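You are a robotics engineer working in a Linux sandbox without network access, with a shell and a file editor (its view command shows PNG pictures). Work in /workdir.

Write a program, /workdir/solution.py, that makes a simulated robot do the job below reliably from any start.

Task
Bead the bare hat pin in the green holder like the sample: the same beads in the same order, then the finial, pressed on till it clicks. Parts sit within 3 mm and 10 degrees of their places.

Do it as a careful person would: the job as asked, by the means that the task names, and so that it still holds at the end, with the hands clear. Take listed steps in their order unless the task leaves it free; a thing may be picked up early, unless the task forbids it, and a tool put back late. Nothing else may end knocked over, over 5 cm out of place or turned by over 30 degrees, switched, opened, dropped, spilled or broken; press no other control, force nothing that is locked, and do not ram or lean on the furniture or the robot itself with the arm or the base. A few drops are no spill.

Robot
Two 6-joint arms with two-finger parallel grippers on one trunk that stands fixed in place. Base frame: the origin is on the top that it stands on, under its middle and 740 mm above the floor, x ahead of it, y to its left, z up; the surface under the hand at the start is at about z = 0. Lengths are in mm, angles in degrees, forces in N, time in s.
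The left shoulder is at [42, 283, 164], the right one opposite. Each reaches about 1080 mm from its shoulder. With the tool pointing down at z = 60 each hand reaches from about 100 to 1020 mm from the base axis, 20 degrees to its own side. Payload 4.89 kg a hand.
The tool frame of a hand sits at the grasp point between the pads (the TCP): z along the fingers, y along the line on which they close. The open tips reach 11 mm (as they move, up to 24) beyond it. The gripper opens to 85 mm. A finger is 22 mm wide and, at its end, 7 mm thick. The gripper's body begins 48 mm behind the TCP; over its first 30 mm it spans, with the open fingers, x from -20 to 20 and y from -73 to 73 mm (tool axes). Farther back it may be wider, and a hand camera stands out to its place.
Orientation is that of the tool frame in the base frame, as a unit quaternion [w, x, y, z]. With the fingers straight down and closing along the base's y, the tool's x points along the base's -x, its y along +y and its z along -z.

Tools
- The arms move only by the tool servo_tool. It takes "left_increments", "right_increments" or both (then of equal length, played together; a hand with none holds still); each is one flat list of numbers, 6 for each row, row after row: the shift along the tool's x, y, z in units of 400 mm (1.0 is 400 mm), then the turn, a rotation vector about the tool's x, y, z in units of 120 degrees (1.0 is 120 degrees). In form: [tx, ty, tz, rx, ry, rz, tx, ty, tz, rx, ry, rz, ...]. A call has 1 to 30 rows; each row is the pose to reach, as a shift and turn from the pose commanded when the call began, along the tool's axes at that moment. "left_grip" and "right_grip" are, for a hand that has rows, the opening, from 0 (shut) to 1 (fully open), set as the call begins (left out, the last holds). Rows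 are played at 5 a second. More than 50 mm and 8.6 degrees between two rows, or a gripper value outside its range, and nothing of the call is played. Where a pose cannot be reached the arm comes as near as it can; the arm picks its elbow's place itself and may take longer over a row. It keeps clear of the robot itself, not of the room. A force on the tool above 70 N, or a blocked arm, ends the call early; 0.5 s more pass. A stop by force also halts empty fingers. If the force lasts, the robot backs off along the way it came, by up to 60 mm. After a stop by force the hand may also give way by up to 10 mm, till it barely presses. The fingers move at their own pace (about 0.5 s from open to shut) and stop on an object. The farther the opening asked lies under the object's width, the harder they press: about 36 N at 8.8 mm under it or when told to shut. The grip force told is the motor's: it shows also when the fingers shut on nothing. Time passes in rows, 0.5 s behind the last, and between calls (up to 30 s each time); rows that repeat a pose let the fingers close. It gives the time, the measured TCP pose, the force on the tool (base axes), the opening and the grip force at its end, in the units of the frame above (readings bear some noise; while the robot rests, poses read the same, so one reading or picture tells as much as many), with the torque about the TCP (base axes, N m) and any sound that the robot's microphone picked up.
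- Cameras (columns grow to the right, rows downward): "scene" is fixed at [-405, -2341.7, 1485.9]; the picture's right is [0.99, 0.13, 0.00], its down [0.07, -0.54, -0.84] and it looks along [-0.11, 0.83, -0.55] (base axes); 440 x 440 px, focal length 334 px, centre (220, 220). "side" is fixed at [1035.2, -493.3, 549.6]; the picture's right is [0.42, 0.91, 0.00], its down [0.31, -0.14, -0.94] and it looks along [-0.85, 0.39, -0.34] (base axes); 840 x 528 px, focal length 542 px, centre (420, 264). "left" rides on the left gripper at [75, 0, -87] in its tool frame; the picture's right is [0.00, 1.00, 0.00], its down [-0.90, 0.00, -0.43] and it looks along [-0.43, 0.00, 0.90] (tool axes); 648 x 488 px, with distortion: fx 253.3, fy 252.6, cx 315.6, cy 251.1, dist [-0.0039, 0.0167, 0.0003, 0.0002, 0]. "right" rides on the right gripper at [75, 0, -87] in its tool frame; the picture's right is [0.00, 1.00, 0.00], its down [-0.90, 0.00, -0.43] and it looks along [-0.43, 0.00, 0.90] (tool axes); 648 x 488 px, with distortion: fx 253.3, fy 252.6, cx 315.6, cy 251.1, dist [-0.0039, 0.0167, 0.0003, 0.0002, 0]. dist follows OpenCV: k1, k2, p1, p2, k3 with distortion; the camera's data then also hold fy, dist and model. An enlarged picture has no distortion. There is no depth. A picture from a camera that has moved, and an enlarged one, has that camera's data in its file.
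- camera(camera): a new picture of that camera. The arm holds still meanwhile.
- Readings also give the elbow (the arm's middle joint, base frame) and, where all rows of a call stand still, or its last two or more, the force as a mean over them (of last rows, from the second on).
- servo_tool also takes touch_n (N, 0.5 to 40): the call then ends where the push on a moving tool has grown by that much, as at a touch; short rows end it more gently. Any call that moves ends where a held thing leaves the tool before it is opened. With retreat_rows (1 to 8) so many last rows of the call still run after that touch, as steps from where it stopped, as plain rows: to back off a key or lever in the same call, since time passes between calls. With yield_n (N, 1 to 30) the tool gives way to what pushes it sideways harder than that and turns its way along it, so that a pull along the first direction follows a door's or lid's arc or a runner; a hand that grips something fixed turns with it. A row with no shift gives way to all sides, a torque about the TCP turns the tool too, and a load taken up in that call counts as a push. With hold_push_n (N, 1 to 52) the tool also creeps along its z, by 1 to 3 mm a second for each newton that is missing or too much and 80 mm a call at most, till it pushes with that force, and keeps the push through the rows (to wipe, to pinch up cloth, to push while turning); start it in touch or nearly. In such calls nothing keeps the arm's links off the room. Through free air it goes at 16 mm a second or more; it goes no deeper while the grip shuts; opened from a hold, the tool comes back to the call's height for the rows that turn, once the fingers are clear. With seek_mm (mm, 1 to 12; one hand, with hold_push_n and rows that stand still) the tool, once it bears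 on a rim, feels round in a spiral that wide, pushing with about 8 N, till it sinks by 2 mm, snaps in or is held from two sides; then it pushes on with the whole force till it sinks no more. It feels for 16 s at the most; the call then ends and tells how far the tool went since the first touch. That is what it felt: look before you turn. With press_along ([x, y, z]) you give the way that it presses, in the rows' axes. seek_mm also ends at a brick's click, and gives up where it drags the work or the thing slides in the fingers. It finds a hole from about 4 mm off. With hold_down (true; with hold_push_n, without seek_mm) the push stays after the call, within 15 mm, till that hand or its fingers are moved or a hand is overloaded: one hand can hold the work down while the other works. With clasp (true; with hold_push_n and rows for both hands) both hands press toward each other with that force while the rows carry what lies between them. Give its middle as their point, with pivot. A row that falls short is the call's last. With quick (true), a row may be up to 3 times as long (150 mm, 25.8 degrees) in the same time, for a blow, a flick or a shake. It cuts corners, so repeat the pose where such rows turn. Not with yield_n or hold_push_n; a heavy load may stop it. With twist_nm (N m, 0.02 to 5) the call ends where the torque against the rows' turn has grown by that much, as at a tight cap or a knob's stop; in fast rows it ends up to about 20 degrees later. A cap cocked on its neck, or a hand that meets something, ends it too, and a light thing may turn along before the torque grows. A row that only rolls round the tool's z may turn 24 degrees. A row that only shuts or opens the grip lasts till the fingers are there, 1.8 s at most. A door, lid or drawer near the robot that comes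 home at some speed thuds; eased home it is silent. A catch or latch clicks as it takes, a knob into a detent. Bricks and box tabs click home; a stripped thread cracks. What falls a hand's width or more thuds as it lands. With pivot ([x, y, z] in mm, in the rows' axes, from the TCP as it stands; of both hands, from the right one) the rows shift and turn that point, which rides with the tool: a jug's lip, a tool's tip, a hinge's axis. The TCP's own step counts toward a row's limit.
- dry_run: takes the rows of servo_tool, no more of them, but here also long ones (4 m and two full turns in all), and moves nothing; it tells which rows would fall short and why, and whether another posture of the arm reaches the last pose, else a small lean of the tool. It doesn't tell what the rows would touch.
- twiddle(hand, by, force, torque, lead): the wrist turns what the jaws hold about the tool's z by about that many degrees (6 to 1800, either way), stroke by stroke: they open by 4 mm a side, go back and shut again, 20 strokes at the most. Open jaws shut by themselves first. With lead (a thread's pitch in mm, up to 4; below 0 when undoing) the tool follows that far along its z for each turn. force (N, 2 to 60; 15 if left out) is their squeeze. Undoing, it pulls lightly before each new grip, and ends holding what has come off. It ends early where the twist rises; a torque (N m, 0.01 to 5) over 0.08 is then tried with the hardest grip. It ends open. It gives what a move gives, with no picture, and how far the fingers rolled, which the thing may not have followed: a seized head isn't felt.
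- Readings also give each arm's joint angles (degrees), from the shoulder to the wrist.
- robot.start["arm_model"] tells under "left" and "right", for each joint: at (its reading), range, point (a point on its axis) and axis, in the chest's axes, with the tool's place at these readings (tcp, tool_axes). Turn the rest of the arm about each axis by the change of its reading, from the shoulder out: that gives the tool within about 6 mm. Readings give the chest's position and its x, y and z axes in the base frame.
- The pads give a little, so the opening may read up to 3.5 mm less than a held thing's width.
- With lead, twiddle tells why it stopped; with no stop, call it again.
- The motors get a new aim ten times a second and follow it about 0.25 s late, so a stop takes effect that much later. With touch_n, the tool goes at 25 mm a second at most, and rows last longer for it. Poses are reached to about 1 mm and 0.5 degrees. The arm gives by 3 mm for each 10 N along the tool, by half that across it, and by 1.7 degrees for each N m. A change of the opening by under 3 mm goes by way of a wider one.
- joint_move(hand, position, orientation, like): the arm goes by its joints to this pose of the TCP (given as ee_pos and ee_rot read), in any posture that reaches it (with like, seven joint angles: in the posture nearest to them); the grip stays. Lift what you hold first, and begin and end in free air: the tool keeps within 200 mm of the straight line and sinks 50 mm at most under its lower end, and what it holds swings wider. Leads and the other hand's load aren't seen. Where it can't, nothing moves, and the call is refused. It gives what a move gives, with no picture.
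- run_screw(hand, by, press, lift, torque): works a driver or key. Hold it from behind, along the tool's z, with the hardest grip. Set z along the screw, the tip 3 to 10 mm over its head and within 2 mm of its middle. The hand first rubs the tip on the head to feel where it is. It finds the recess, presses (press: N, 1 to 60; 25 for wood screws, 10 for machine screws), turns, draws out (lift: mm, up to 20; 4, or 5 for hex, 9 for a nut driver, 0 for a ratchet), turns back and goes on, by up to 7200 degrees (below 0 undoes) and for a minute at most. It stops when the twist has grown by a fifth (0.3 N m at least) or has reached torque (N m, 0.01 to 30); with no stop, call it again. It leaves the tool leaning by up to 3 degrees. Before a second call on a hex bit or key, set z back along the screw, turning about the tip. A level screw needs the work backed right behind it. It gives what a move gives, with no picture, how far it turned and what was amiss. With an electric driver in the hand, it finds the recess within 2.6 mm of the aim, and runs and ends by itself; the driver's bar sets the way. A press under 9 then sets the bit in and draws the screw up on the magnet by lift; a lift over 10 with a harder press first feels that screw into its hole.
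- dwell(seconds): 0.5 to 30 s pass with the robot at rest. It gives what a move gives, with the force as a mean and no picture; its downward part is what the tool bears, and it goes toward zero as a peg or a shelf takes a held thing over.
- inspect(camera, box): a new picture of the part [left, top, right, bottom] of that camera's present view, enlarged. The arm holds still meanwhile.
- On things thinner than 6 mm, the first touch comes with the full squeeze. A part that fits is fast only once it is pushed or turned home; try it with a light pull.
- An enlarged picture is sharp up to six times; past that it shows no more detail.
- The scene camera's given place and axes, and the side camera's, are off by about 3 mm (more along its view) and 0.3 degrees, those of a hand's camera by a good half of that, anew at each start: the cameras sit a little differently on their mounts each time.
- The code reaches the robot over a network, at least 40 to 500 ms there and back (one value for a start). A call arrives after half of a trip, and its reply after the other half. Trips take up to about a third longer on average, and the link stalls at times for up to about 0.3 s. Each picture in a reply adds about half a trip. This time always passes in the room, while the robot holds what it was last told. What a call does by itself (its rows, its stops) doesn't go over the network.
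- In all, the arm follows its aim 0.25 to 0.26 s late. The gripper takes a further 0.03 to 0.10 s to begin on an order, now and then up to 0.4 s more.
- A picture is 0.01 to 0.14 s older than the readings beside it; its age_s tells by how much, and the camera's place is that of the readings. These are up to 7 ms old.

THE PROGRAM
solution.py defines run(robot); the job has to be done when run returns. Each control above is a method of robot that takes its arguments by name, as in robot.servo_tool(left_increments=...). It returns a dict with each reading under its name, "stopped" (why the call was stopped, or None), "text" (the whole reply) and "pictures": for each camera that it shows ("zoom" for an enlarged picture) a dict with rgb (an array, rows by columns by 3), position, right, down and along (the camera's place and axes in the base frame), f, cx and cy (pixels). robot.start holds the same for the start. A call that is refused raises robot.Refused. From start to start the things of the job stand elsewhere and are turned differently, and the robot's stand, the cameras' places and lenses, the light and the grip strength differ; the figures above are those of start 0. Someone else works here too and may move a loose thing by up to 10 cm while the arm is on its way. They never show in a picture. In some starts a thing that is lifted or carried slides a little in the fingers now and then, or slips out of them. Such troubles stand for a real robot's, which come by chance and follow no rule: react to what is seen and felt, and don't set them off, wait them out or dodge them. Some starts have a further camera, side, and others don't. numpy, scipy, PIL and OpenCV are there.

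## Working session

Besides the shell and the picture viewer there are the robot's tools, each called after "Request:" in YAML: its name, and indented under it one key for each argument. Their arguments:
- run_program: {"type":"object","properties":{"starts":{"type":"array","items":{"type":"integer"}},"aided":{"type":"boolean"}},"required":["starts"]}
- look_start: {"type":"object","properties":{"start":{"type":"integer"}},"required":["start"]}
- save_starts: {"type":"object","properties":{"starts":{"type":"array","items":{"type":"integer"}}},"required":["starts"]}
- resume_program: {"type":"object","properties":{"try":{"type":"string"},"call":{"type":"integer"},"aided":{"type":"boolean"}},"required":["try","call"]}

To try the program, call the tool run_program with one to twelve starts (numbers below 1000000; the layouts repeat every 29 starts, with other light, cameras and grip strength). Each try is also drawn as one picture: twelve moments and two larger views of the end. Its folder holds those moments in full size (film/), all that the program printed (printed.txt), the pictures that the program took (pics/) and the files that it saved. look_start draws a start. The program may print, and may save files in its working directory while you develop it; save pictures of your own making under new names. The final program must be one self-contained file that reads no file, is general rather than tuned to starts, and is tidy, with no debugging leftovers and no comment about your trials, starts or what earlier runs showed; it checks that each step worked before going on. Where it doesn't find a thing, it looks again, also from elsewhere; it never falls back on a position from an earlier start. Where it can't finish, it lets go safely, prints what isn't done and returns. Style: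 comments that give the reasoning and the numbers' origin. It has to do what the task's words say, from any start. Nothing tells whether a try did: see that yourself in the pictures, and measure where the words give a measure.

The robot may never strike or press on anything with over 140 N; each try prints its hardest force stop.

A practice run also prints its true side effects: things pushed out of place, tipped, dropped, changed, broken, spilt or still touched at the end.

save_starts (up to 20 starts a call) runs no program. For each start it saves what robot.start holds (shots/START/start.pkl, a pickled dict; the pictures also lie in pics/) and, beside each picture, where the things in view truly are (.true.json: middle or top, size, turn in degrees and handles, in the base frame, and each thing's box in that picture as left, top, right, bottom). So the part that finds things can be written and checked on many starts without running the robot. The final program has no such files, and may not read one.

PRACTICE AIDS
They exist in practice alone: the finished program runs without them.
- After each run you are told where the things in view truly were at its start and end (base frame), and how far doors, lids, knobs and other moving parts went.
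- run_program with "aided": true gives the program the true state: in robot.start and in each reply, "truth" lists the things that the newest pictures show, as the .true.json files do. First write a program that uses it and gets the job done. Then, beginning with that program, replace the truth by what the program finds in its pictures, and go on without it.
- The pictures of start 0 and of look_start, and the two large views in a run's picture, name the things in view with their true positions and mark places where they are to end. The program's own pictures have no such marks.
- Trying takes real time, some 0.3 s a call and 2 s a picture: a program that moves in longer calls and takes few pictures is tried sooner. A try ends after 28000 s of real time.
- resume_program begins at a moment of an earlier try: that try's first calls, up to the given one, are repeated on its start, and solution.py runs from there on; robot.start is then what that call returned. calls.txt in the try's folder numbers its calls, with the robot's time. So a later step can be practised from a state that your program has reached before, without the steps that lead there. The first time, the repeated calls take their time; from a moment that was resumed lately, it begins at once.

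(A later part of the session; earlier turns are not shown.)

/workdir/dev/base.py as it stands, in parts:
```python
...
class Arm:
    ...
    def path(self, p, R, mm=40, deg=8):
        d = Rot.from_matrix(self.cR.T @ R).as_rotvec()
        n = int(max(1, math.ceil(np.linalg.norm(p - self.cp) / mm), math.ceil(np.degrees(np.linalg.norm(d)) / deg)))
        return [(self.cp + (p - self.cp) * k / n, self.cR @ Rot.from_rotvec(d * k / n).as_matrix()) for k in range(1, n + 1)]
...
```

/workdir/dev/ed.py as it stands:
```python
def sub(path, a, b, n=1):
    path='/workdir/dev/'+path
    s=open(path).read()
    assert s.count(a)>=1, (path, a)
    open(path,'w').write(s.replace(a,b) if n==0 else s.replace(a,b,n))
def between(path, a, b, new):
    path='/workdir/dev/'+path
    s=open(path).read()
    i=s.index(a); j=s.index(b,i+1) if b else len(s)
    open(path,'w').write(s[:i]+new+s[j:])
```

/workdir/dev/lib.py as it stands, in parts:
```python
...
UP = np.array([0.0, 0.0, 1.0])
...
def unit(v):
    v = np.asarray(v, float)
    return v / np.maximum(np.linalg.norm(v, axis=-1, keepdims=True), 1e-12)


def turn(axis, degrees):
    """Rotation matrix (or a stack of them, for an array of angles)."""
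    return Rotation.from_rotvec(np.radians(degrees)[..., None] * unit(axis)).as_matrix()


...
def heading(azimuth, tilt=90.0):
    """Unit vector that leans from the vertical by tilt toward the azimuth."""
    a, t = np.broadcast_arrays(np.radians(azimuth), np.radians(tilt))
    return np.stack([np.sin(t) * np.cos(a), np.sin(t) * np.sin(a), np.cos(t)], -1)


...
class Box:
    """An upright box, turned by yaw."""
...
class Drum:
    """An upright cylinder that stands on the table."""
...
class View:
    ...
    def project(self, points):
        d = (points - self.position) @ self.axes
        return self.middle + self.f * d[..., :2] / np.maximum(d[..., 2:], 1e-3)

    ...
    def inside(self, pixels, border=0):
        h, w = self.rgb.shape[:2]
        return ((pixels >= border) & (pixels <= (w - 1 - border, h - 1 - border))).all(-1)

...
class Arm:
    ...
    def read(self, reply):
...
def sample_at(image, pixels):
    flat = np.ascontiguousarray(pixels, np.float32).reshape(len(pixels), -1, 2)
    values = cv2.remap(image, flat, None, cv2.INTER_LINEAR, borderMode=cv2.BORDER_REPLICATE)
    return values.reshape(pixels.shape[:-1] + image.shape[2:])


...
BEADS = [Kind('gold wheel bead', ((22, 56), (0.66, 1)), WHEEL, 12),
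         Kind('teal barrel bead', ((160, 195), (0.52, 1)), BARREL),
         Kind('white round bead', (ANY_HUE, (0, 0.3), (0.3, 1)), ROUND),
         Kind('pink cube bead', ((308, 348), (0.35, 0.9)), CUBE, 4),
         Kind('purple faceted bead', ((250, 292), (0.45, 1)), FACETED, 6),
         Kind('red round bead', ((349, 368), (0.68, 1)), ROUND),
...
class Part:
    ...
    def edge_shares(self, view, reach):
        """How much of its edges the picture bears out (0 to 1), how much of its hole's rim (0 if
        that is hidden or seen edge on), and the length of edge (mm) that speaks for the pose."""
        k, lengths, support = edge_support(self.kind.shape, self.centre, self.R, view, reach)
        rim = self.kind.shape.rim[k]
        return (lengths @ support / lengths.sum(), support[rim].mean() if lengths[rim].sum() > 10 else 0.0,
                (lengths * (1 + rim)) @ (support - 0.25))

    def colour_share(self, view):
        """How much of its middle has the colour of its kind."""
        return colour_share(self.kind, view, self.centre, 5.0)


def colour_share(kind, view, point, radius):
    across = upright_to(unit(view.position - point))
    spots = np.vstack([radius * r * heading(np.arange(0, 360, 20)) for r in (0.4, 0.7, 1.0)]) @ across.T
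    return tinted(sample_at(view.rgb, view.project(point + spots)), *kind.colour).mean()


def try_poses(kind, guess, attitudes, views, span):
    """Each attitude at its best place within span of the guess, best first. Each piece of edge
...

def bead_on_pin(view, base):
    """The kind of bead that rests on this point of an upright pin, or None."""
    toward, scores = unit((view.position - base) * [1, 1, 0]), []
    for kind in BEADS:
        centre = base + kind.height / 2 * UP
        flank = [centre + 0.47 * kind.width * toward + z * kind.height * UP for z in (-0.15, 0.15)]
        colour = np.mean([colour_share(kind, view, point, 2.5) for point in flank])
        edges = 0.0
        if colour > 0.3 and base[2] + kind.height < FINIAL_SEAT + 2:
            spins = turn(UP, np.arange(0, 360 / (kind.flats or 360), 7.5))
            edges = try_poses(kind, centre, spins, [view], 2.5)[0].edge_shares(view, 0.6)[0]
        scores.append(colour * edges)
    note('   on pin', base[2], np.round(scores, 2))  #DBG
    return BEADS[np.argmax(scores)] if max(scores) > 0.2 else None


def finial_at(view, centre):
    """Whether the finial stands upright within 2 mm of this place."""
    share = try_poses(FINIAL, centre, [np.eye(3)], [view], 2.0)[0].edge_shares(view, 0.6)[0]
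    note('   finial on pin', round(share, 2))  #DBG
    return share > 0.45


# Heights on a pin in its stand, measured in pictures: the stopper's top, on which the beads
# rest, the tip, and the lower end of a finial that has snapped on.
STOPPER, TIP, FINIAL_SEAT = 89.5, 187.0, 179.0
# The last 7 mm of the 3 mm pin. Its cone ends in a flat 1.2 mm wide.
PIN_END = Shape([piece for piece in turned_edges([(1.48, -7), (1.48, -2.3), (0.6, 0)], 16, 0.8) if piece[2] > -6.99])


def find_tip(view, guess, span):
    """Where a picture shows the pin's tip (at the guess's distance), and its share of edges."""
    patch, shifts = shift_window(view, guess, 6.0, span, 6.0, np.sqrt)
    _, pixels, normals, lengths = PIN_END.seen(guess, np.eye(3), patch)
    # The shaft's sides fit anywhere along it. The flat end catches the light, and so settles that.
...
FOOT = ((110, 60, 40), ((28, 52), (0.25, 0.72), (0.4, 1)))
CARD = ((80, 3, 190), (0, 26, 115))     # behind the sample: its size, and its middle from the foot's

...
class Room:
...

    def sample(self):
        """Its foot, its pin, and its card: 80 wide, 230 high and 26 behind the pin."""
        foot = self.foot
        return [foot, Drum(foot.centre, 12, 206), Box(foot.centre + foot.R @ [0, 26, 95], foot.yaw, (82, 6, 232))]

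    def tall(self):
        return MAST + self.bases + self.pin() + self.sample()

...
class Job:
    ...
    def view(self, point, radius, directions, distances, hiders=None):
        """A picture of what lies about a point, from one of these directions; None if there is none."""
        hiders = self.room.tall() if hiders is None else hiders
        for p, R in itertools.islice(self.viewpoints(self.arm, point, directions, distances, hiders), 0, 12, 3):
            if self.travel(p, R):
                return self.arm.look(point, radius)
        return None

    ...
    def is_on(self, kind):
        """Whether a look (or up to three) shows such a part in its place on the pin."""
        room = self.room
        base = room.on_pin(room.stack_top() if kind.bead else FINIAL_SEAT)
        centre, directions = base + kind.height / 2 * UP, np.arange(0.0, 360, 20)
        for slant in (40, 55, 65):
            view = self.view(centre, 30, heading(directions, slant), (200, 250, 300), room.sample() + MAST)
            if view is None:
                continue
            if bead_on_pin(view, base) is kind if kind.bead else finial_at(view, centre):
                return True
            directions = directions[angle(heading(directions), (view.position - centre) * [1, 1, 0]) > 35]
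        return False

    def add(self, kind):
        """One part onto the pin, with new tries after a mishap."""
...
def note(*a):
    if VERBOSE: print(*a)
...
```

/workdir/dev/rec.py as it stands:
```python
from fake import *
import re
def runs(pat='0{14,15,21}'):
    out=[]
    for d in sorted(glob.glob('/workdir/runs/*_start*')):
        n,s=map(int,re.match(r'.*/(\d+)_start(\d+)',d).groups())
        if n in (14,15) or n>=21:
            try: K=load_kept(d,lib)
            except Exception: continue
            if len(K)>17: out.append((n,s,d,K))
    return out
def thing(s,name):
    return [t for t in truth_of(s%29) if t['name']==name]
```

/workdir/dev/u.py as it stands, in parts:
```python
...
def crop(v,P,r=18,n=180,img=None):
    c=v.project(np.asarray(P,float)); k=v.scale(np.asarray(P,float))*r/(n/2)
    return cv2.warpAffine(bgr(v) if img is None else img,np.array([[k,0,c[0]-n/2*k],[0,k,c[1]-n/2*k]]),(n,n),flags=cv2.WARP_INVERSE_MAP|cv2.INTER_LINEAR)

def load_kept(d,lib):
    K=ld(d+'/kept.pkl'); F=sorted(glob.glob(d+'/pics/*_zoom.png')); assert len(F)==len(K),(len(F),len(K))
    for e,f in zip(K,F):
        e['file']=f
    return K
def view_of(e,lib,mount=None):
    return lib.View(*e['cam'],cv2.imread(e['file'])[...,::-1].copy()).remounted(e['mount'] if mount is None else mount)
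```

```bash
cd /workdir/dev; python3 - <<'E'
from ed import *
sub('p4_room.py','(0, 26, 115))','(0, 24, 115))')
between('p4_room.py','    def sample(self):','    def tall(self):','''    def sample(self):
        """Its foot, its pin and its card, the last with 2 mm to spare."""
        foot, (size, at) = self.foot, CARD
        return [foot, Drum(foot.centre, 12, 206), Box(foot.centre + foot.R @ at, foot.yaw, np.add(size, 4))]

''')
between('p3_parts.py','def bead_on_pin(view, base):','def finial_at(','''def bead_on_pin(view, base):
    """The kind of bead that rests on this point of an upright pin (or None), and its score."""
    toward, scores = unit((view.position - base) * [1, 1, 0]), []
    for kind in BEADS:
        centre = base + kind.height / 2 * UP
        flank = [centre + 0.47 * kind.width * toward + z * kind.height * UP for z in (-0.15, 0.15)]
        colour = np.mean([colour_share(kind, view, point, 2.5) for point in flank])
        edges = 0.0
        if colour > 0.3 and base[2] + kind.height < FINIAL_SEAT + 2:
            spins = turn(UP, np.arange(0, 360 / (kind.flats or 360), 7.5))
            edges = try_poses(kind, centre, spins, [view], 2.5)[0].edge_shares(view, 0.6)[0]
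        scores.append(colour * edges)
    note('   on pin', base[2], np.round(scores, 2))  #DBG
    return (BEADS[np.argmax(scores)], max(scores)) if max(scores) > 0.2 else (None, 0.0)


def beads_on_pin(view, place):
    """The beads on a pin that stands near this place, from the bottom up, and their mean score.
    Seen from above, a pin that stands nearer seems to sit lower, and its gilt stopper then passes
    for a bead. So read it at several distances, and keep what fits best."""
    readings = []
    for nearer in (0, -3, 3, -6, 6):
        xy = place[:2] + nearer * unit(view.position[:2] - place[:2])
        beads, scores, z = [], [], STOPPER
        while (found := bead_on_pin(view, np.r_[xy, z]))[0]:
            beads.append(found[0])
            scores.append(found[1])
            z += found[0].height
        readings.append((sum(scores), beads))
    total, beads = max(readings, key=lambda reading: reading[0])
    return beads, total / max(len(beads), 1)


''')
sub('p6_job.py','if bead_on_pin(view, base) is kind if','if bead_on_pin(view, base)[0] is kind if')
E
../build.sh; cat > ev_sample.py <<'E'
from rec import *
from lib import *
import time
rng=np.random.default_rng(0)
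for n,s,d,K in runs():
    if s in (44,47): continue
    L=open(d+'/log.txt').read()
    idx=[int(m) for m in re.findall(r'\[(\d+) \d+s\] sample ',L)]
    t=np.array(thing(s,'sample hat pin')[0]['centre'][:2])
    for i in idx:
        v=view_of(K[i-1],lib)
        o=f'{n} {s} {i}'
        for r in (2,5,10):
            g=t+heading(rng.uniform(0,360))[:2]*r
            t0=time.time()
            beads,sc=beads_on_pin(v,g)
            o+=f' | {g-t} {sc:.2f} '+''.join(k.name[0:2] for k in beads)
        print(o,round(time.time()-t0,1),flush=True)
E
OMP_NUM_THREADS=1 python3 ev_sample.py
```

```text
14 0 25 | [-1.3  -1.52] 0.68 gotewhpipugo | [-0.62  4.96] 0.41 gotewhpipugo | [9.67 2.55] 0.45 gotewhpipugo 1.3
14 0 26 | [1.99 0.21] 0.68 gotewhpipugo | [ 1.94 -4.61] 0.44 gotewhpipugo | [ 8.53 -5.21] 0.22 wh 0.3
14 1 17 | [-1.57 -1.24] 0.61 gotewhpipugo | [-0.64 -4.96] 0.43 gotewhpipugo | [-9.63 -2.71] 0.00  0.1
14 1 18 | [ 1.84 -0.79] 0.70 gotewhpipugo | [ 2.01 -4.58] 0.47 gotewhpipugo | [10.    0.17] 0.65 gotewhpipugo 1.1
14 4 17 | [ 1.25 -1.56] 0.61 gotewhpipugo | [4.89 1.05] 0.64 gotewhpipugo | [-1.27 -9.92] 0.20 whwhwh 0.4
14 4 18 | [0.9  1.79] 0.63 gotewhpipugo | [ 3.26 -3.79] 0.43 gotewhpipugo | [-9.66 -2.58] 0.36 gotewhpipugo 1.2
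15 31 17 | [-0.61  1.9 ] 0.52 gotewhpipugo | [-4.42  2.33] 0.44 gotewhpipugo | [9.84 1.77] 0.62 gotewhpipugo 1.1
15 31 18 | [1.42 1.41] 0.62 gotewhpipugo | [-2.39 -4.39] 0.62 gotewhpipugo | [-6.02 -7.99] 0.41 gotewhpipugo 1.3
15 32 17 | [-1.5  -1.33] 0.62 gotewhpipugo | [-3.72  3.34] 0.49 gotewhpipugo | [10.   -0.18] 0.61 gotewhpipugo 1.3
15 32 18 | [ 1.99 -0.24] 0.62 gotewhpipugo | [-1.97 -4.6 ] 0.45 gotewhpipugo | [-5.85 -8.11] 0.27 whgotewh 0.6
15 35 17 | [-0.75 -1.85] 0.63 gotewhpipugo | [-3.83  3.21] 0.60 gotewhpipugo | [6.61 7.51] 0.22 whwhwh 0.5
15 35 18 | [-0.36 -1.97] 0.64 gotewhpipugo | [-4.94 -0.79] 0.61 gotewhpipugo | [-3.7   9.29] 0.28 whwhwh 0.7
15 36 17 | [-1.99  0.18] 0.64 gotewhpipugo | [ 3.84 -3.2 ] 0.67 gotewhpipugo | [ 9.15 -4.03] 0.67 gotewhpipugo 1.2
15 36 18 | [-1.25  1.56] 0.53 gotewhpipugo | [-4.5  -2.17] 0.65 gotewhpipugo | [-4.36  9.  ] 0.30 whwhwh 0.7
15 39 17 | [-1.66 -1.12] 0.65 gotewhpipugo | [-2.62  4.26] 0.64 gotewhpipugo | [-7.77  6.3 ] 0.50 gotewhpipugo 1.0
15 39 18 | [ 1.54 -1.27] 0.68 gotewhpipugo | [0.72 4.95] 0.47 gotewhpipugo | [-7.15 -6.99] 0.27 whwhwhwhpu 0.8
15 50 17 | [1.73 1.01] 0.64 gotewhpipugo | [ 2.48 -4.34] 0.47 gotewhpipugo | [ 2.31 -9.73] 0.00  0.3
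15 50 18 | [0.13 2.  ] 0.63 gotewhpipugo | [ 3.57 -3.5 ] 0.42 gotewhpipugo | [9.33 3.6 ] 0.59 gotewhpipugo 1.2
15 51 17 | [-1.03  1.71] 0.64 gotewhpipugo | [2.93 4.05] 0.39 gotewhpipugo | [-9.52  3.07] 0.32 whtewhpipu 1.0
15 51 18 | [ 0.57 -1.92] 0.64 gotewhpipugo | [0.61 4.96] 0.41 gotewhpipugo | [9.47 3.21] 0.42 gotewhpipugo 1.0
15 53 17 | [-1.65  1.13] 0.58 gotewhpipugo | [1.59 4.74] 0.54 gotewhpipugo | [8.42 5.4 ] 0.57 gotewhpipugo 0.9
15 53 18 | [-1.75 -0.97] 0.59 gotewhpipugo | [-1.51  4.77] 0.46 gotewhpipugo | [-4.71 -8.82] 0.38 gogotewhpipu 0.4
15 57 17 | [0.62 1.9 ] 0.65 gotewhpipugo | [ 4.67 -1.78] 0.63 gotewhpipugo | [-6.62  7.5 ] 0.36 whgo 0.5
15 57 18 | [1.58 1.23] 0.66 gotewhpipugo | [-3.44 -3.63] 0.63 gotewhpipugo | [ 8.97 -4.42] 0.30 gotewhpipugo 0.7
21 60 18 | [-1.86  0.73] 0.64 gotewhpipugo | [ 4.8  -1.41] 0.61 gotewhpipugo | [-10.     0.01] 0.34 gogotewhpipu 0.8
21 60 19 | [-1.78  0.91] 0.62 gotewhpipugo | [-3.64 -3.43] 0.63 gotewhpipugo | [10.   -0.31] 0.35 gotewhpipugo 1.1
21 61 18 | [ 1.9  -0.63] 0.61 gotewhpipugo | [-4.84  1.24] 0.61 gotewhpipugo | [ 0.49 -9.99] 0.00  0.1
21 61 19 | [-2.    0.03] 0.66 gotewhpipugo | [-4.92 -0.92] 0.62 gotewhpipugo | [ 2.23 -9.75] 0.00  0.1
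21 63 18 | [-1.72  1.02] 0.66 gotewhpipugo | [-0.49 -4.98] 0.51 gotewhpipugo | [-2.42 -9.7 ] 0.00  0.2
21 63 19 | [ 1.82 -0.83] 0.65 gotewhpipugo | [3.75 3.3 ] 0.41 gotewhpipugo | [-1.31 -9.91] 0.24 wh 0.3
21 66 18 | [ 1.8  -0.88] 0.64 gotewhpipugo | [ 4.9 -1. ] 0.48 gotewhpipugo | [9.96 0.92] 0.00  0.3
21 66 19 | [ 1.31 -1.51] 0.62 gotewhpipugo | [ 4.97 -0.59] 0.62 gotewhpipugo | [ 9.64 -2.66] 0.63 gotewhpipugo 1.2
21 67 42 | [1.19 1.61] 0.66 gotewhpipugo | [ 4.93 -0.86] 0.65 gotewhpipugo | [ 7.7  -6.38] 0.40 go 0.3
21 67 43 | [ 0.88 -1.8 ] 0.40 gogote | [-4.96  0.63] 0.55 gotewhpipugo | [1.11 9.94] 0.35 go 0.3
21 69 18 | [ 0.64 -1.89] 0.57 gotewhpipugo | [ 4.43 -2.31] 0.48 gotewhpipugo | [-1.01  9.95] 0.26 whwh 0.3
21 69 19 | [-1.94 -0.48] 0.62 gotewhpipugo | [-4.68  1.76] 0.42 gotewhpipugo | [ 9.08 -4.2 ] 0.00  0.3
21 70 18 | [1.94 0.5 ] 0.63 gotewhpipugo | [-0.56 -4.97] 0.49 gotewhpipugo | [-7.53 -6.58] 0.23 wh 0.3
21 70 19 | [1.97 0.35] 0.64 gotewhpipugo | [-0.96 -4.91] 0.45 gotewhpipugo | [9.95 1.  ] 0.42 gotewhpipugo 1.1
21 71 18 | [ 0.1 -2. ] 0.63 gotewhpipugo | [-4.98 -0.4 ] 0.57 gotewhpipugo | [ 9.02 -4.31] 0.41 gotewhpipugo 1.2
21 71 19 | [1.83 0.81] 0.52 gotewhpipugo | [ 2.71 -4.2 ] 0.64 gotewhpipugo | [9.13 4.07] 0.00  0.2
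21 73 18 | [-1.12  1.66] 0.69 gotewhpipugo | [-4.53  2.12] 0.63 gotewhpipugo | [ 9.77 -2.12] 0.67 gotewhpipugo 1.4
21 73 19 | [-1.85 -0.76] 0.69 gotewhpipugo | [-0.28  4.99] 0.44 gotewhpipugo | [0.52 9.99] 0.27 whwhwhpiwh 0.8
21 75 18 | [ 1.53 -1.29] 0.65 gotewhpipugo | [0.76 4.94] 0.29 gotewhpipugo | [7.09 7.05] 0.26 whwhwh 0.4
21 75 19 | [-0.48  1.94] 0.47 gotewhpipugo | [-4.29 -2.58] 0.66 gotewhpipugo | [-9.43 -3.33] 0.42 gotewhpipugo 1.1
21 76 18 | [ 0.73 -1.86] 0.66 gotewhpipugo | [-4.64 -1.85] 0.62 gotewhpipugo | [-2.39  9.71] 0.27 whwhwhwh 0.7
21 76 19 | [-1.71  1.04] 0.36 gogotewhpipu | [ 2.08 -4.55] 0.39 gotewhpipugo | [-7.   -7.14] 0.37 gogotewhpipu 0.8
21 78 18 | [ 1.93 -0.51] 0.58 gotewhpipugo | [-3.41  3.66] 0.33 gogo | [-9.46 -3.25] 0.46 gotewhpipugo 1.1
21 78 19 | [-1.66 -1.11] 0.59 gotewhpipugo | [ 2.9  -4.08] 0.36 gotewhpipugo | [6.11 7.92] 0.49 gotewhpipugo 1.3
```

```bash
cd /workdir/dev; grep 'on pin\|sample' ../runs/021_start67/log.txt | head -16;  grep 'on pin\|sample' ../runs/021_start76/log.txt | head -16; cat > /tmp/t.py <<'E'
import sys; sys.path.insert(0,'/workdir/dev')
from rec import *
from lib import *
ims=[]
for r,s,i in (('021_start67',67,43),('021_start76',76,19),('021_start78',78,18),('021_start75',75,18)):
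    K=load_kept('/workdir/runs/'+r,lib); v=view_of(K[i-1],lib)
    t=np.array(thing(s,'sample hat pin')[0]['centre'][:2])
    im=bgr(v).copy()
    for z in (89.5,99.5,119.5): cv2.circle(im,tuple(v.project(np.r_[t,z]).astype(int)),1,(255,0,0),-1)
    ims.append(crop(v,np.r_[t,100],25,400,im))
cv2.imwrite('/tmp/m.png',np.hstack(ims))
E
python3 /tmp/t.py
```

```text
[42 64s]    on pin 89.5 [0.73 0.   0.   0.   0.   0.   0.   0.  ]
[42 64s]    on pin 99.5 [0.   0.66 0.   0.   0.   0.   0.   0.  ]
[42 64s]    on pin 119.5 [0.   0.   0.43 0.   0.   0.   0.   0.  ]
[42 64s]    on pin 137.5 [0.   0.   0.   0.78 0.   0.   0.   0.  ]
[42 64s]    on pin 153.5 [0.  0.  0.  0.  0.6 0.  0.  0. ]
[42 64s]    on pin 167.5 [0.71 0.   0.   0.   0.   0.   0.   0.  ]
[42 65s]    on pin 177.5 [0. 0. 0. 0. 0. 0. 0. 0.]
[42 65s] sample ['gold wheel bead', 'teal barrel bead', 'white round bead', 'pink cube bead', 'purple faceted bead', 'gold wheel bead']
[43 65s]    on pin 89.5 [0.71 0.   0.   0.   0.   0.   0.   0.  ]
[43 65s]    on pin 99.5 [0.   0.54 0.   0.   0.   0.   0.   0.  ]
[43 65s]    on pin 119.5 [0.   0.   0.22 0.   0.   0.   0.   0.  ]
[43 65s]    on pin 137.5 [0.   0.   0.   0.66 0.   0.   0.   0.  ]
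[43 65s]    on pin 153.5 [0.  0.  0.  0.  0.7 0.  0.  0. ]
[43 65s]    on pin 167.5 [0.65 0.   0.   0.   0.   0.   0.   0.  ]
[43 65s]    on pin 177.5 [0. 0. 0. 0. 0. 0. 0. 0.]
[43 65s] sample ['gold wheel bead', 'teal barrel bead', 'white round bead', 'pink cube bead', 'purple faceted bead', 'gold wheel bead']
[18 34s]    on pin 89.5 [0.64 0.   0.   0.   0.   0.   0.   0.  ]
[18 34s]    on pin 99.5 [0.   0.58 0.   0.   0.   0.   0.   0.  ]
[18 34s]    on pin 119.5 [0.   0.   0.39 0.   0.   0.   0.   0.  ]
[18 34s]    on pin 137.5 [0.   0.   0.   0.67 0.   0.   0.   0.  ]
[18 34s]    on pin 153.5 [0.   0.   0.   0.   0.62 0.   0.   0.  ]
[18 34s]    on pin 167.5 [0.66 0.   0.   0.   0.   0.   0.   0.  ]
[18 34s]    on pin 177.5 [0. 0. 0. 0. 0. 0. 0. 0.]
[18 34s] sample ['gold wheel bead', 'teal barrel bead', 'white round bead', 'pink cube bead', 'purple faceted bead', 'gold wheel bead']
[19 34s]    on pin 89.5 [0.71 0.   0.   0.   0.   0.   0.   0.  ]
[19 34s]    on pin 99.5 [0.   0.58 0.   0.   0.   0.   0.   0.  ]
[19 34s]    on pin 119.5 [0.   0.   0.29 0.   0.   0.   0.   0.  ]
[19 34s]    on pin 137.5 [0.   0.   0.   0.47 0.   0.   0.   0.  ]
[19 34s]    on pin 153.5 [0.   0.   0.   0.   0.59 0.   0.   0.  ]
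[19 34s]    on pin 167.5 [0.67 0.   0.   0.   0.   0.   0.   0.  ]
[19 34s]    on pin 177.5 [0. 0. 0. 0. 0. 0. 0. 0.]
[19 34s] sample ['gold wheel bead', 'teal barrel bead', 'white round bead', 'pink cube bead', 'purple faceted bead', 'gold wheel bead']
```

View /tmp/m.png

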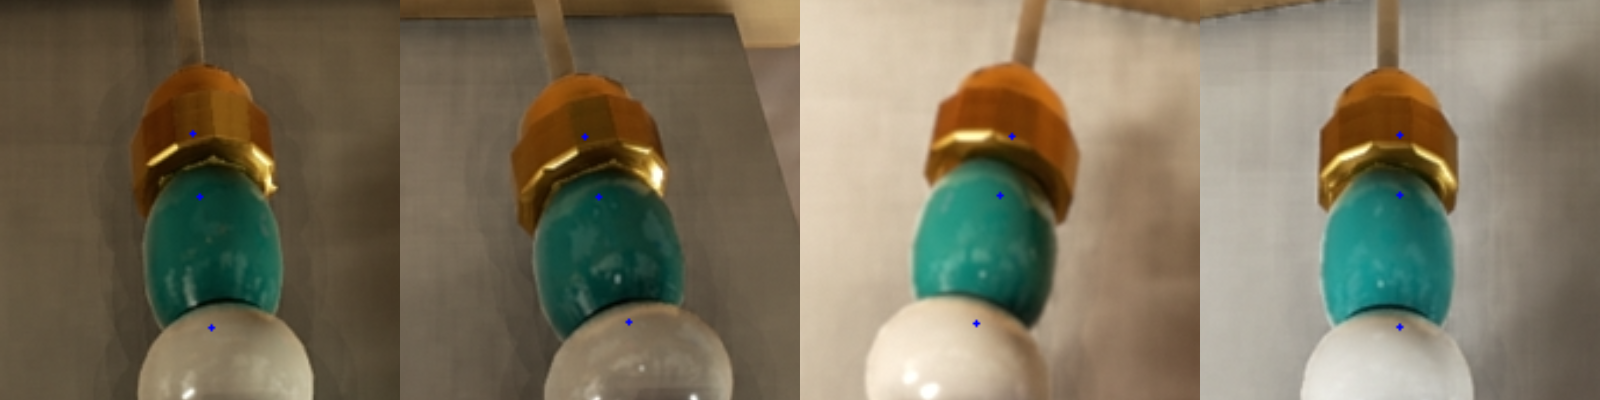

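```bash
cd /workdir/dev; ls ../runs/021_start67/pics | head -8; cat > /tmp/t.py <<'E'
import sys; sys.path.insert(0,'/workdir/dev')
from rec import *
ims=[]
for s in (0,3,9,12,17,20):
    ims.append(cv2.imread(glob.glob(f'/workdir/shots/{s}/pics/*right.png')[0]))
cv2.imwrite('/tmp/m.png',np.vstack([np.hstack(ims[:3]),np.hstack(ims[3:])]))
E
python3 /tmp/t.py
```

```text
000_left.json
000_left.png
000_right.json
000_right.png
000_scene.json
000_scene.png
000_side.json
000_side.png
```

View /tmp/m.png

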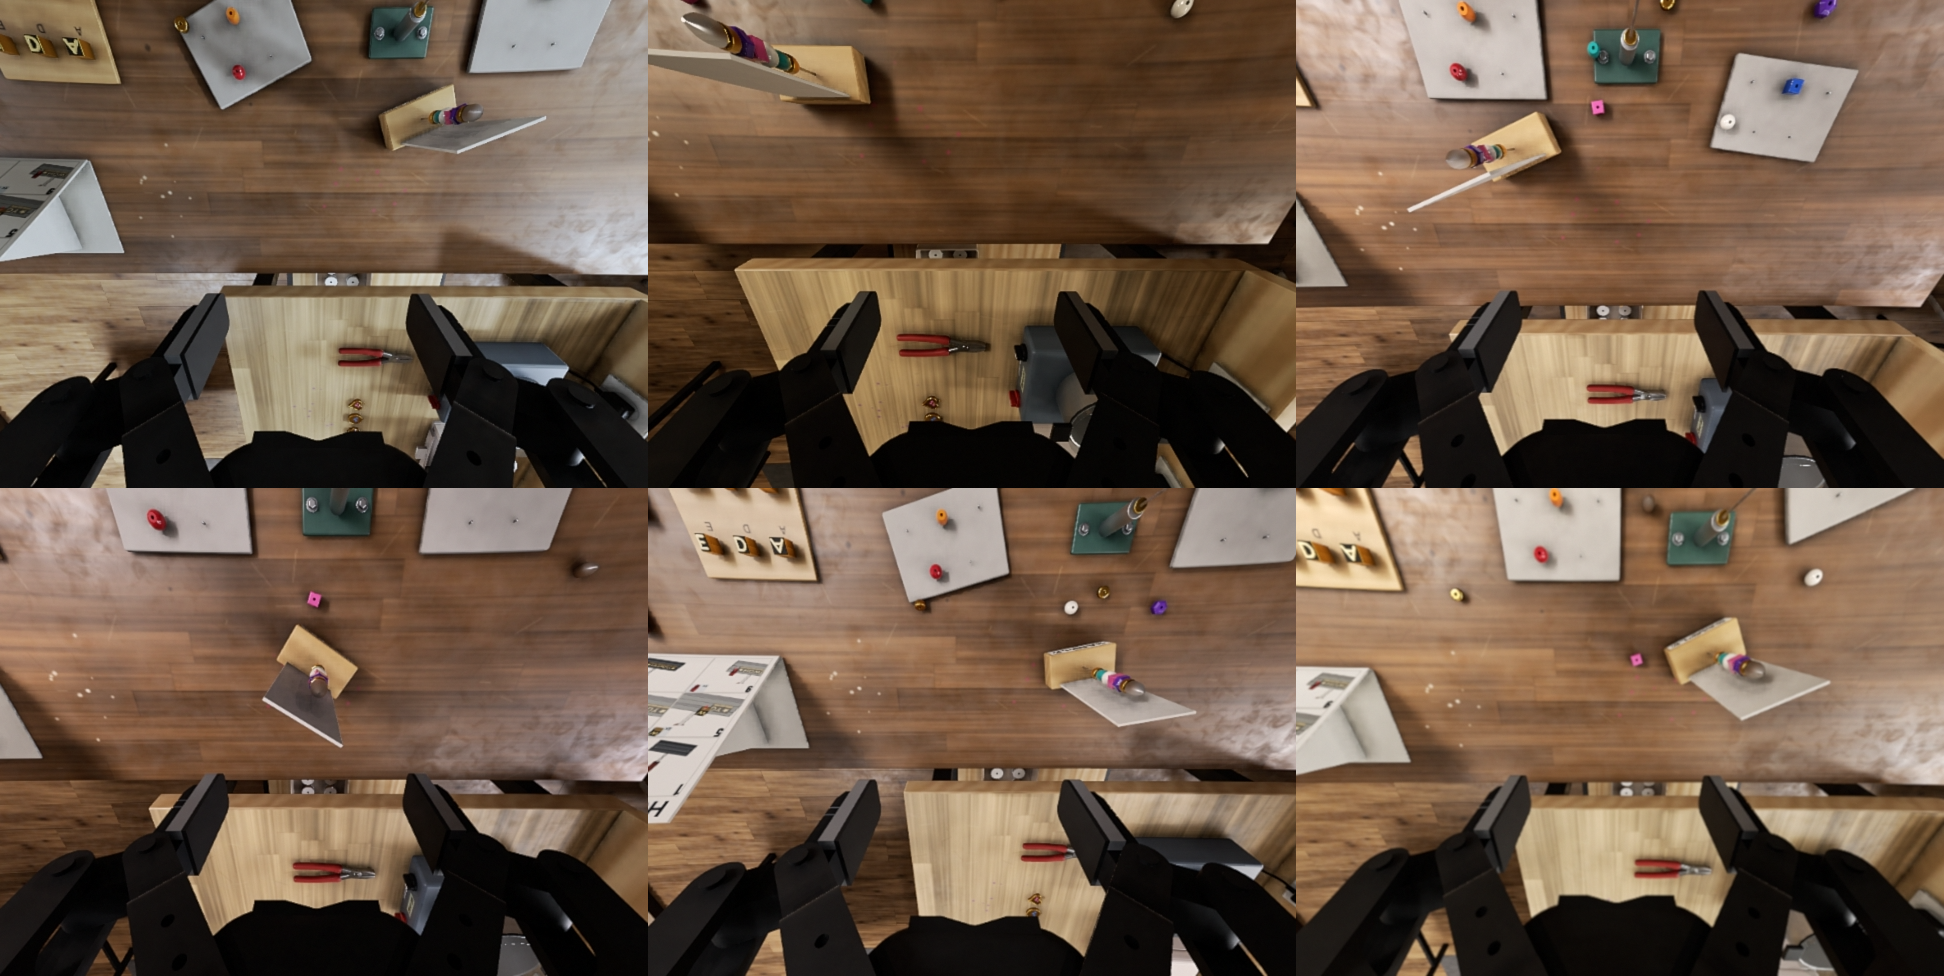

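```bash
cd /workdir/dev; cat > ev_col.py <<'E'
from rec import *
from lib import *
def hsv(C): return cv2.cvtColor(np.float32(C).reshape(1,-1,3)/255,cv2.COLOR_RGB2HSV)[0]
def col(V,P):
    C=[sample_at(cv2.GaussianBlur(v.rgb,(0,0),1),v.project(P))[v.inside(v.project(P),5)] for v in V if v.inside(v.project(P),5).any()]
    return np.median(np.vstack(C),0)
for n,s,d,K in runs():
    V=[view_of(e,lib) for e in K[:8]]
    L=open(d+'/log.txt').read()
    def slabs(sz):
        return [(np.array(a.split(),float),float(b),float(c)) for a,b,c in re.findall(r'slab \('+sz+r'\) \[(.*?)\] (-?\d+) ([\d.]+)',L)]
    B=slabs('170, 120, 10'); P=slabs('90, 60, 8'); F=thing(s,'sample hat pin')
    if not (B and P and F): print(n,s,'skip',len(B),len(P)); continue
    def pts(c,yaw,z,xy): return np.array([np.r_[c[:2],z]+turn(UP,float(yaw))@[x,y,0] for x,y in xy])
    b=col(V,np.vstack([pts(c,y,10,[(x,y) for x in(-70,-40,0,40,70) for y in (-50,0,50)]) for c,y,_ in B[:2]]))
    p=col(V,pts(P[0][0],P[0][1],8,[(x,y) for x in(-20,20) for y in (-22,22)]))
    f=col(V,pts(F[0]['centre'],F[0]['yaw'],40,[(x,y) for x in(-45,45) for y in (-20,0)]))
    w=col(V,np.array([[x,y,0] for x in np.arange(100,600,30.) for y in np.arange(-400,400,30.)]))
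    g=b.mean()/b
    print(n,s,'board',b,hsv(b)[0][:2],[x[2] for x in B],'| plate',hsv(p)[0][:2],hsv(p*g)[0][:2],P[0][2],'| foot',hsv(f)[0][:2],hsv(f*g)[0][:2],'| wood',hsv(w)[0][:2],hsv(w*g)[0][:2])
E
OMP_NUM_THREADS=1 python3 ev_col.py
```

```text
14 0 board [154.5 157.5 160. ] [207.27   0.03] [0.72, 0.65] | plate [165.65   0.3 ] [162.     0.29] 0.52 | foot [43.45  0.35] [41.65  0.37] | wood [27.39  0.41] [26.86  0.43]
14 1 board [167.5 153.5 136.5] [32.9   0.19] [0.69, 0.66] | plate [129.37   0.19] [166.54   0.26] 0.35 | foot [36.77  0.47] [41.6   0.35] | wood [26.25  0.53] [26.84  0.43]
14 4 board [178.  179.5 177. ] [96.    0.01] [0.74, 0.71] | plate [160.     0.27] [162.49   0.26] 0.41 | foot [45.58  0.33] [44.    0.33] | wood [28.24  0.4 ] [26.96  0.4 ]
15 31 board [212. 206. 198.] [34.29  0.07] [0.76, 0.72] | plate [128.57   0.14] [149.17   0.16] 0.42 | foot [39.37  0.41] [41.1   0.37] | wood [26.09  0.45] [26.05  0.41]
15 32 board [187.5 176.5 170. ] [22.29  0.09] [0.72, 0.7] | plate [155.51   0.24] [166.82   0.28] 0.41 | foot [36.67  0.35] [42.55  0.28] | wood [24.35  0.45] [26.18  0.39]
15 35 board [122.5 119.5 117.5] [24.    0.04] [0.71, 0.67] | plate [163.5    0.31] [167.27   0.32] 0.41 | foot [36.18  0.43] [37.83  0.4 ] | wood [24.62  0.45] [25.27  0.43]
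15 36 board [149.5 143.5 128.5] [42.86  0.14] [0.73, 0.69] | plate [111.11   0.21] [147.08   0.21] 0.43 | foot [39.31  0.49] [40.2   0.41] | wood [28.85  0.51] [27.33  0.43]
15 39 board [180.5 178.5 172. ] [45.88  0.05] [0.75, 0.7] | plate [159.18   0.26] [167.44   0.27] 0.48 | foot [40.36  0.41] [40.38  0.38] | wood [26.67  0.45] [25.7   0.42]
15 44 board [140.  134.5 124.5] [38.71  0.11] [0.72, 0.69] | plate [153.    0.3] [168.08   0.33] 0.41 | foot [36.75  0.45] [37.88  0.38] | wood [26.25  0.47] [25.17  0.4 ]
15 47 board [129.  127.5 118. ] [51.82  0.09] [0.71, 0.71] | plate [159.6    0.32] [173.29   0.33] 0.48 | foot [39.66  0.45] [38.56  0.4 ] | wood [30.64  0.44] [28.16  0.39]
15 50 board [192. 185. 169.] [41.74  0.12] [0.73, 0.69] | plate [138.82   0.27] [158.36   0.29] 0.43 | foot [40.21  0.44] [41.4   0.36] | wood [27.62  0.49] [26.27  0.42]
15 51 board [170. 167. 165.] [24.    0.03] [0.74, 0.66] | plate [166.36   0.25] [169.67   0.26] 0.4 | foot [37.64  0.4 ] [38.96  0.39] | wood [25.71  0.42] [26.25  0.4 ]
15 53 board [148. 138. 118.] [40.   0.2] [0.72, 0.63] | plate [111.43   0.23] [156.74   0.25] 0.39 | foot [37.33  0.56] [39.33  0.45] | wood [28.47  0.58] [27.73  0.47]
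15 57 board [153. 146. 132.] [40.    0.14] [0.75, 0.72] | plate [117.39   0.18] [153.49   0.21] 0.43 | foot [37.78  0.48] [39.1  0.4] | wood [27.17  0.51] [26.1   0.44]
21 60 board [170. 168. 162.] [45.    0.05] [0.73, 0.72] | plate [143.33   0.22] [153.08   0.23] 0.42 | foot [41.78  0.39] [42.    0.36] | wood [28.36  0.44] [27.57  0.41]
21 61 board [218.  208.5 193. ] [37.2   0.11] [0.71, 0.7] | plate [144.64   0.27] [162.03   0.3 ] 0.42 | foot [39.12  0.45] [41.28  0.38] | wood [26.95  0.5 ] [26.58  0.44]
21 63 board [186.  173.5 159. ] [32.22  0.15] [0.72, 0.72] | plate [131.11   0.17] [164.1    0.23] 0.41 | foot [35.68  0.47] [39.12  0.38] | wood [25.31  0.49] [25.56  0.41]
21 66 board [164. 157. 146.] [36.67  0.11] [0.74, 0.72] | plate [143.64   0.22] [163.75   0.25] 0.39 | foot [41.28  0.36] [44.47  0.28] | wood [26.79  0.47] [26.32  0.41]
21 67 board [168.5 144.  115. ] [32.52  0.32] [0.74, 0.62] | plate [97.89  0.28] [159.76   0.3 ] 0.35 | foot [33.04  0.61] [38.91  0.43] | wood [26.4   0.65] [28.53  0.49]
21 69 board [141. 139. 131.] [48.    0.07] [0.76, 0.67] | plate [150.     0.26] [162.69   0.28] 0.47 | foot [37.45  0.47] [36.96  0.42] | wood [28.64  0.47] [27.18  0.43]
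21 70 board [160. 160. 155.] [60.    0.03] [0.75, 0.72] | plate [157.14   0.28] [163.41   0.28] 0.48 | foot [39.73  0.4 ] [38.69  0.38] | wood [28.7   0.42] [27.22  0.4 ]
21 71 board [143.  130.5 120.5] [26.67  0.16] [0.72, 0.68] | plate [143.57   0.23] [166.27   0.3 ] 0.37 | foot [32.28  0.5 ] [36.77  0.41] | wood [25.38  0.51] [27.52  0.42]
21 73 board [164.  158.5 149. ] [38.    0.09] [0.7, 0.67] | plate [158.82   0.28] [171.61   0.31] 0.4 | foot [41.85  0.39] [44.05  0.33] | wood [27.37  0.46] [26.87  0.41]
21 75 board [180. 179. 173.] [51.43  0.04] [0.76, 0.71] | plate [156.92   0.23] [165.41   0.24] 0.47 | foot [41.18  0.39] [40.71  0.37] | wood [27.27  0.43] [26.05  0.41]
21 76 board [139. 132. 117.] [40.91  0.16] [0.69, 0.67] | plate [140.     0.28] [164.31   0.32] 0.43 | foot [38.67  0.49] [40.16  0.4 ] | wood [28.93  0.51] [27.73  0.42]
21 78 board [223. 211. 193.] [36.    0.13] [0.73, 0.7] | plate [110.77   0.18] [147.65   0.2 ] 0.37 | foot [39.06  0.45] [42.04  0.36] | wood [26.43  0.52] [26.2   0.44]
```

```bash
cd /workdir/dev; cat > ev_wb.py <<'E'
from rec import *
from lib import *
def col(V,P):
    C=[sample_at(cv2.GaussianBlur(v.rgb,(0,0),1),v.project(P))[v.inside(v.project(P),5)] for v in V if v.inside(v.project(P),5).any()]
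    return np.median(np.vstack(C),0)
def patch(ims,q,key):
    px=np.vstack([cv2.blur(im,(7,7))[::3,::3].reshape(-1,3) for im in ims]).astype(float)
    px=px[(px.max(1)<245)]
    k=key(px)
    return np.median(px[k>=np.percentile(k,q)],0)
def lr(c): return np.log(c[[0,2]]/c[1])*100
E=[]
for n,s,d,K in runs():
    V=[view_of(e,lib) for e in K[:8]]
    L=open(d+'/log.txt').read()
    B=[(np.array(a.split(),float),float(b)) for a,b in re.findall(r'slab \(170, 120, 10\) \[(.*?)\] (-?\d+)',L)]
    def pts(c,yaw,z,xy): return np.array([np.r_[c[:2],z]+turn(UP,float(yaw))@[x,y,0] for x,y in xy])
    b=col(V,np.vstack([pts(c,y,10,[(x,y) for x in(-70,-40,0,40,70) for y in (-50,0,50)]) for c,y in B[:2]]))
    im=cv2.imread(d+'/pics/000_right.png')[...,::-1].copy()
    e=[lr(patch([im],98,lambda p:p.min(1)))-lr(b), lr(patch([im[:250]],97,lambda p:p.min(1)))-lr(b),lr(patch([v.rgb for v in V],97,lambda p:p.min(1)))-lr(b)]
    E.append(np.r_[lr(b),np.ravel(e)])
    print(n,s,E[-1].round())
print(np.mean(E,0),np.std(E,0))
E
OMP_NUM_THREADS=1 python3 ev_wb.py
```

```text
14 0 [-2.  2. -0. -0.  2.  1.  2. -1.]
14 1 [  9. -12.  -5.   6.  -5.   6.   1.   0.]
14 4 [-1. -1. -0.  0. -1.  0.  0.  0.]
15 31 [ 3. -4.  0. -0. -0.  1.  0.  0.]
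15 32 [ 6. -4.  2. -5.  3. -4.  0. -1.]
15 35 [ 2. -2. -4.  3. -3.  3.  4. -0.]
15 36 [  4. -11.  -2.  -0.  -1.   1.  -0.   1.]
15 39 [ 1. -4. -2.  3. -2.  3.  1.  1.]
15 44 [ 4. -8. -1.  1. -1.  1.  1. -3.]
15 47 [ 1. -8.  3.  2.  3.  2.  4. -0.]
15 50 [ 4. -9. -2.  4. -2.  4.  1.  0.]
15 51 [ 2. -1. -0. -0. -1.  0.  1. -2.]
15 53 [  7. -16.  -3.   5.  -3.   4.  -0.  -0.]
15 57 [  5. -10.   0.  -1.  -2.   3.   1.   0.]
21 60 [ 1. -4. -1.  0. -1.  1. -0.  0.]
21 61 [ 4. -8.  3. -3.  1. -1.  0.  0.]
21 63 [ 7. -9. -3. -1. -1. -4. -0.  1.]
21 66 [  4.  -7.   4. -13.   6.  -6.  -0.  -1.]
21 67 [ 16. -22.  -4.   7.  -4.   7.  -1.   2.]
21 69 [ 1. -6. -4.  4. -4.  4.  1. -0.]
21 70 [ 0. -3. -1. -0. -1.  1. -1. -0.]
21 71 [  9.  -8.   6. -13.   7.  -2.   1.  -0.]
21 73 [ 3. -6.  1.  2.  1.  2.  2.  0.]
21 75 [ 1. -3. -0.  0. -0.  1. -0. -0.]
21 76 [  5. -12.   6. -14.   9. -12.   2.  -2.]
21 78 [ 6. -9. -0.  1. -0.  1.  0.  0.]
[ 3.96 -7.1  -0.13 -0.51  0.1   0.64  0.69 -0.23] [3.61 4.96 2.85 5.4  3.3  3.87 1.12 1.03]
```

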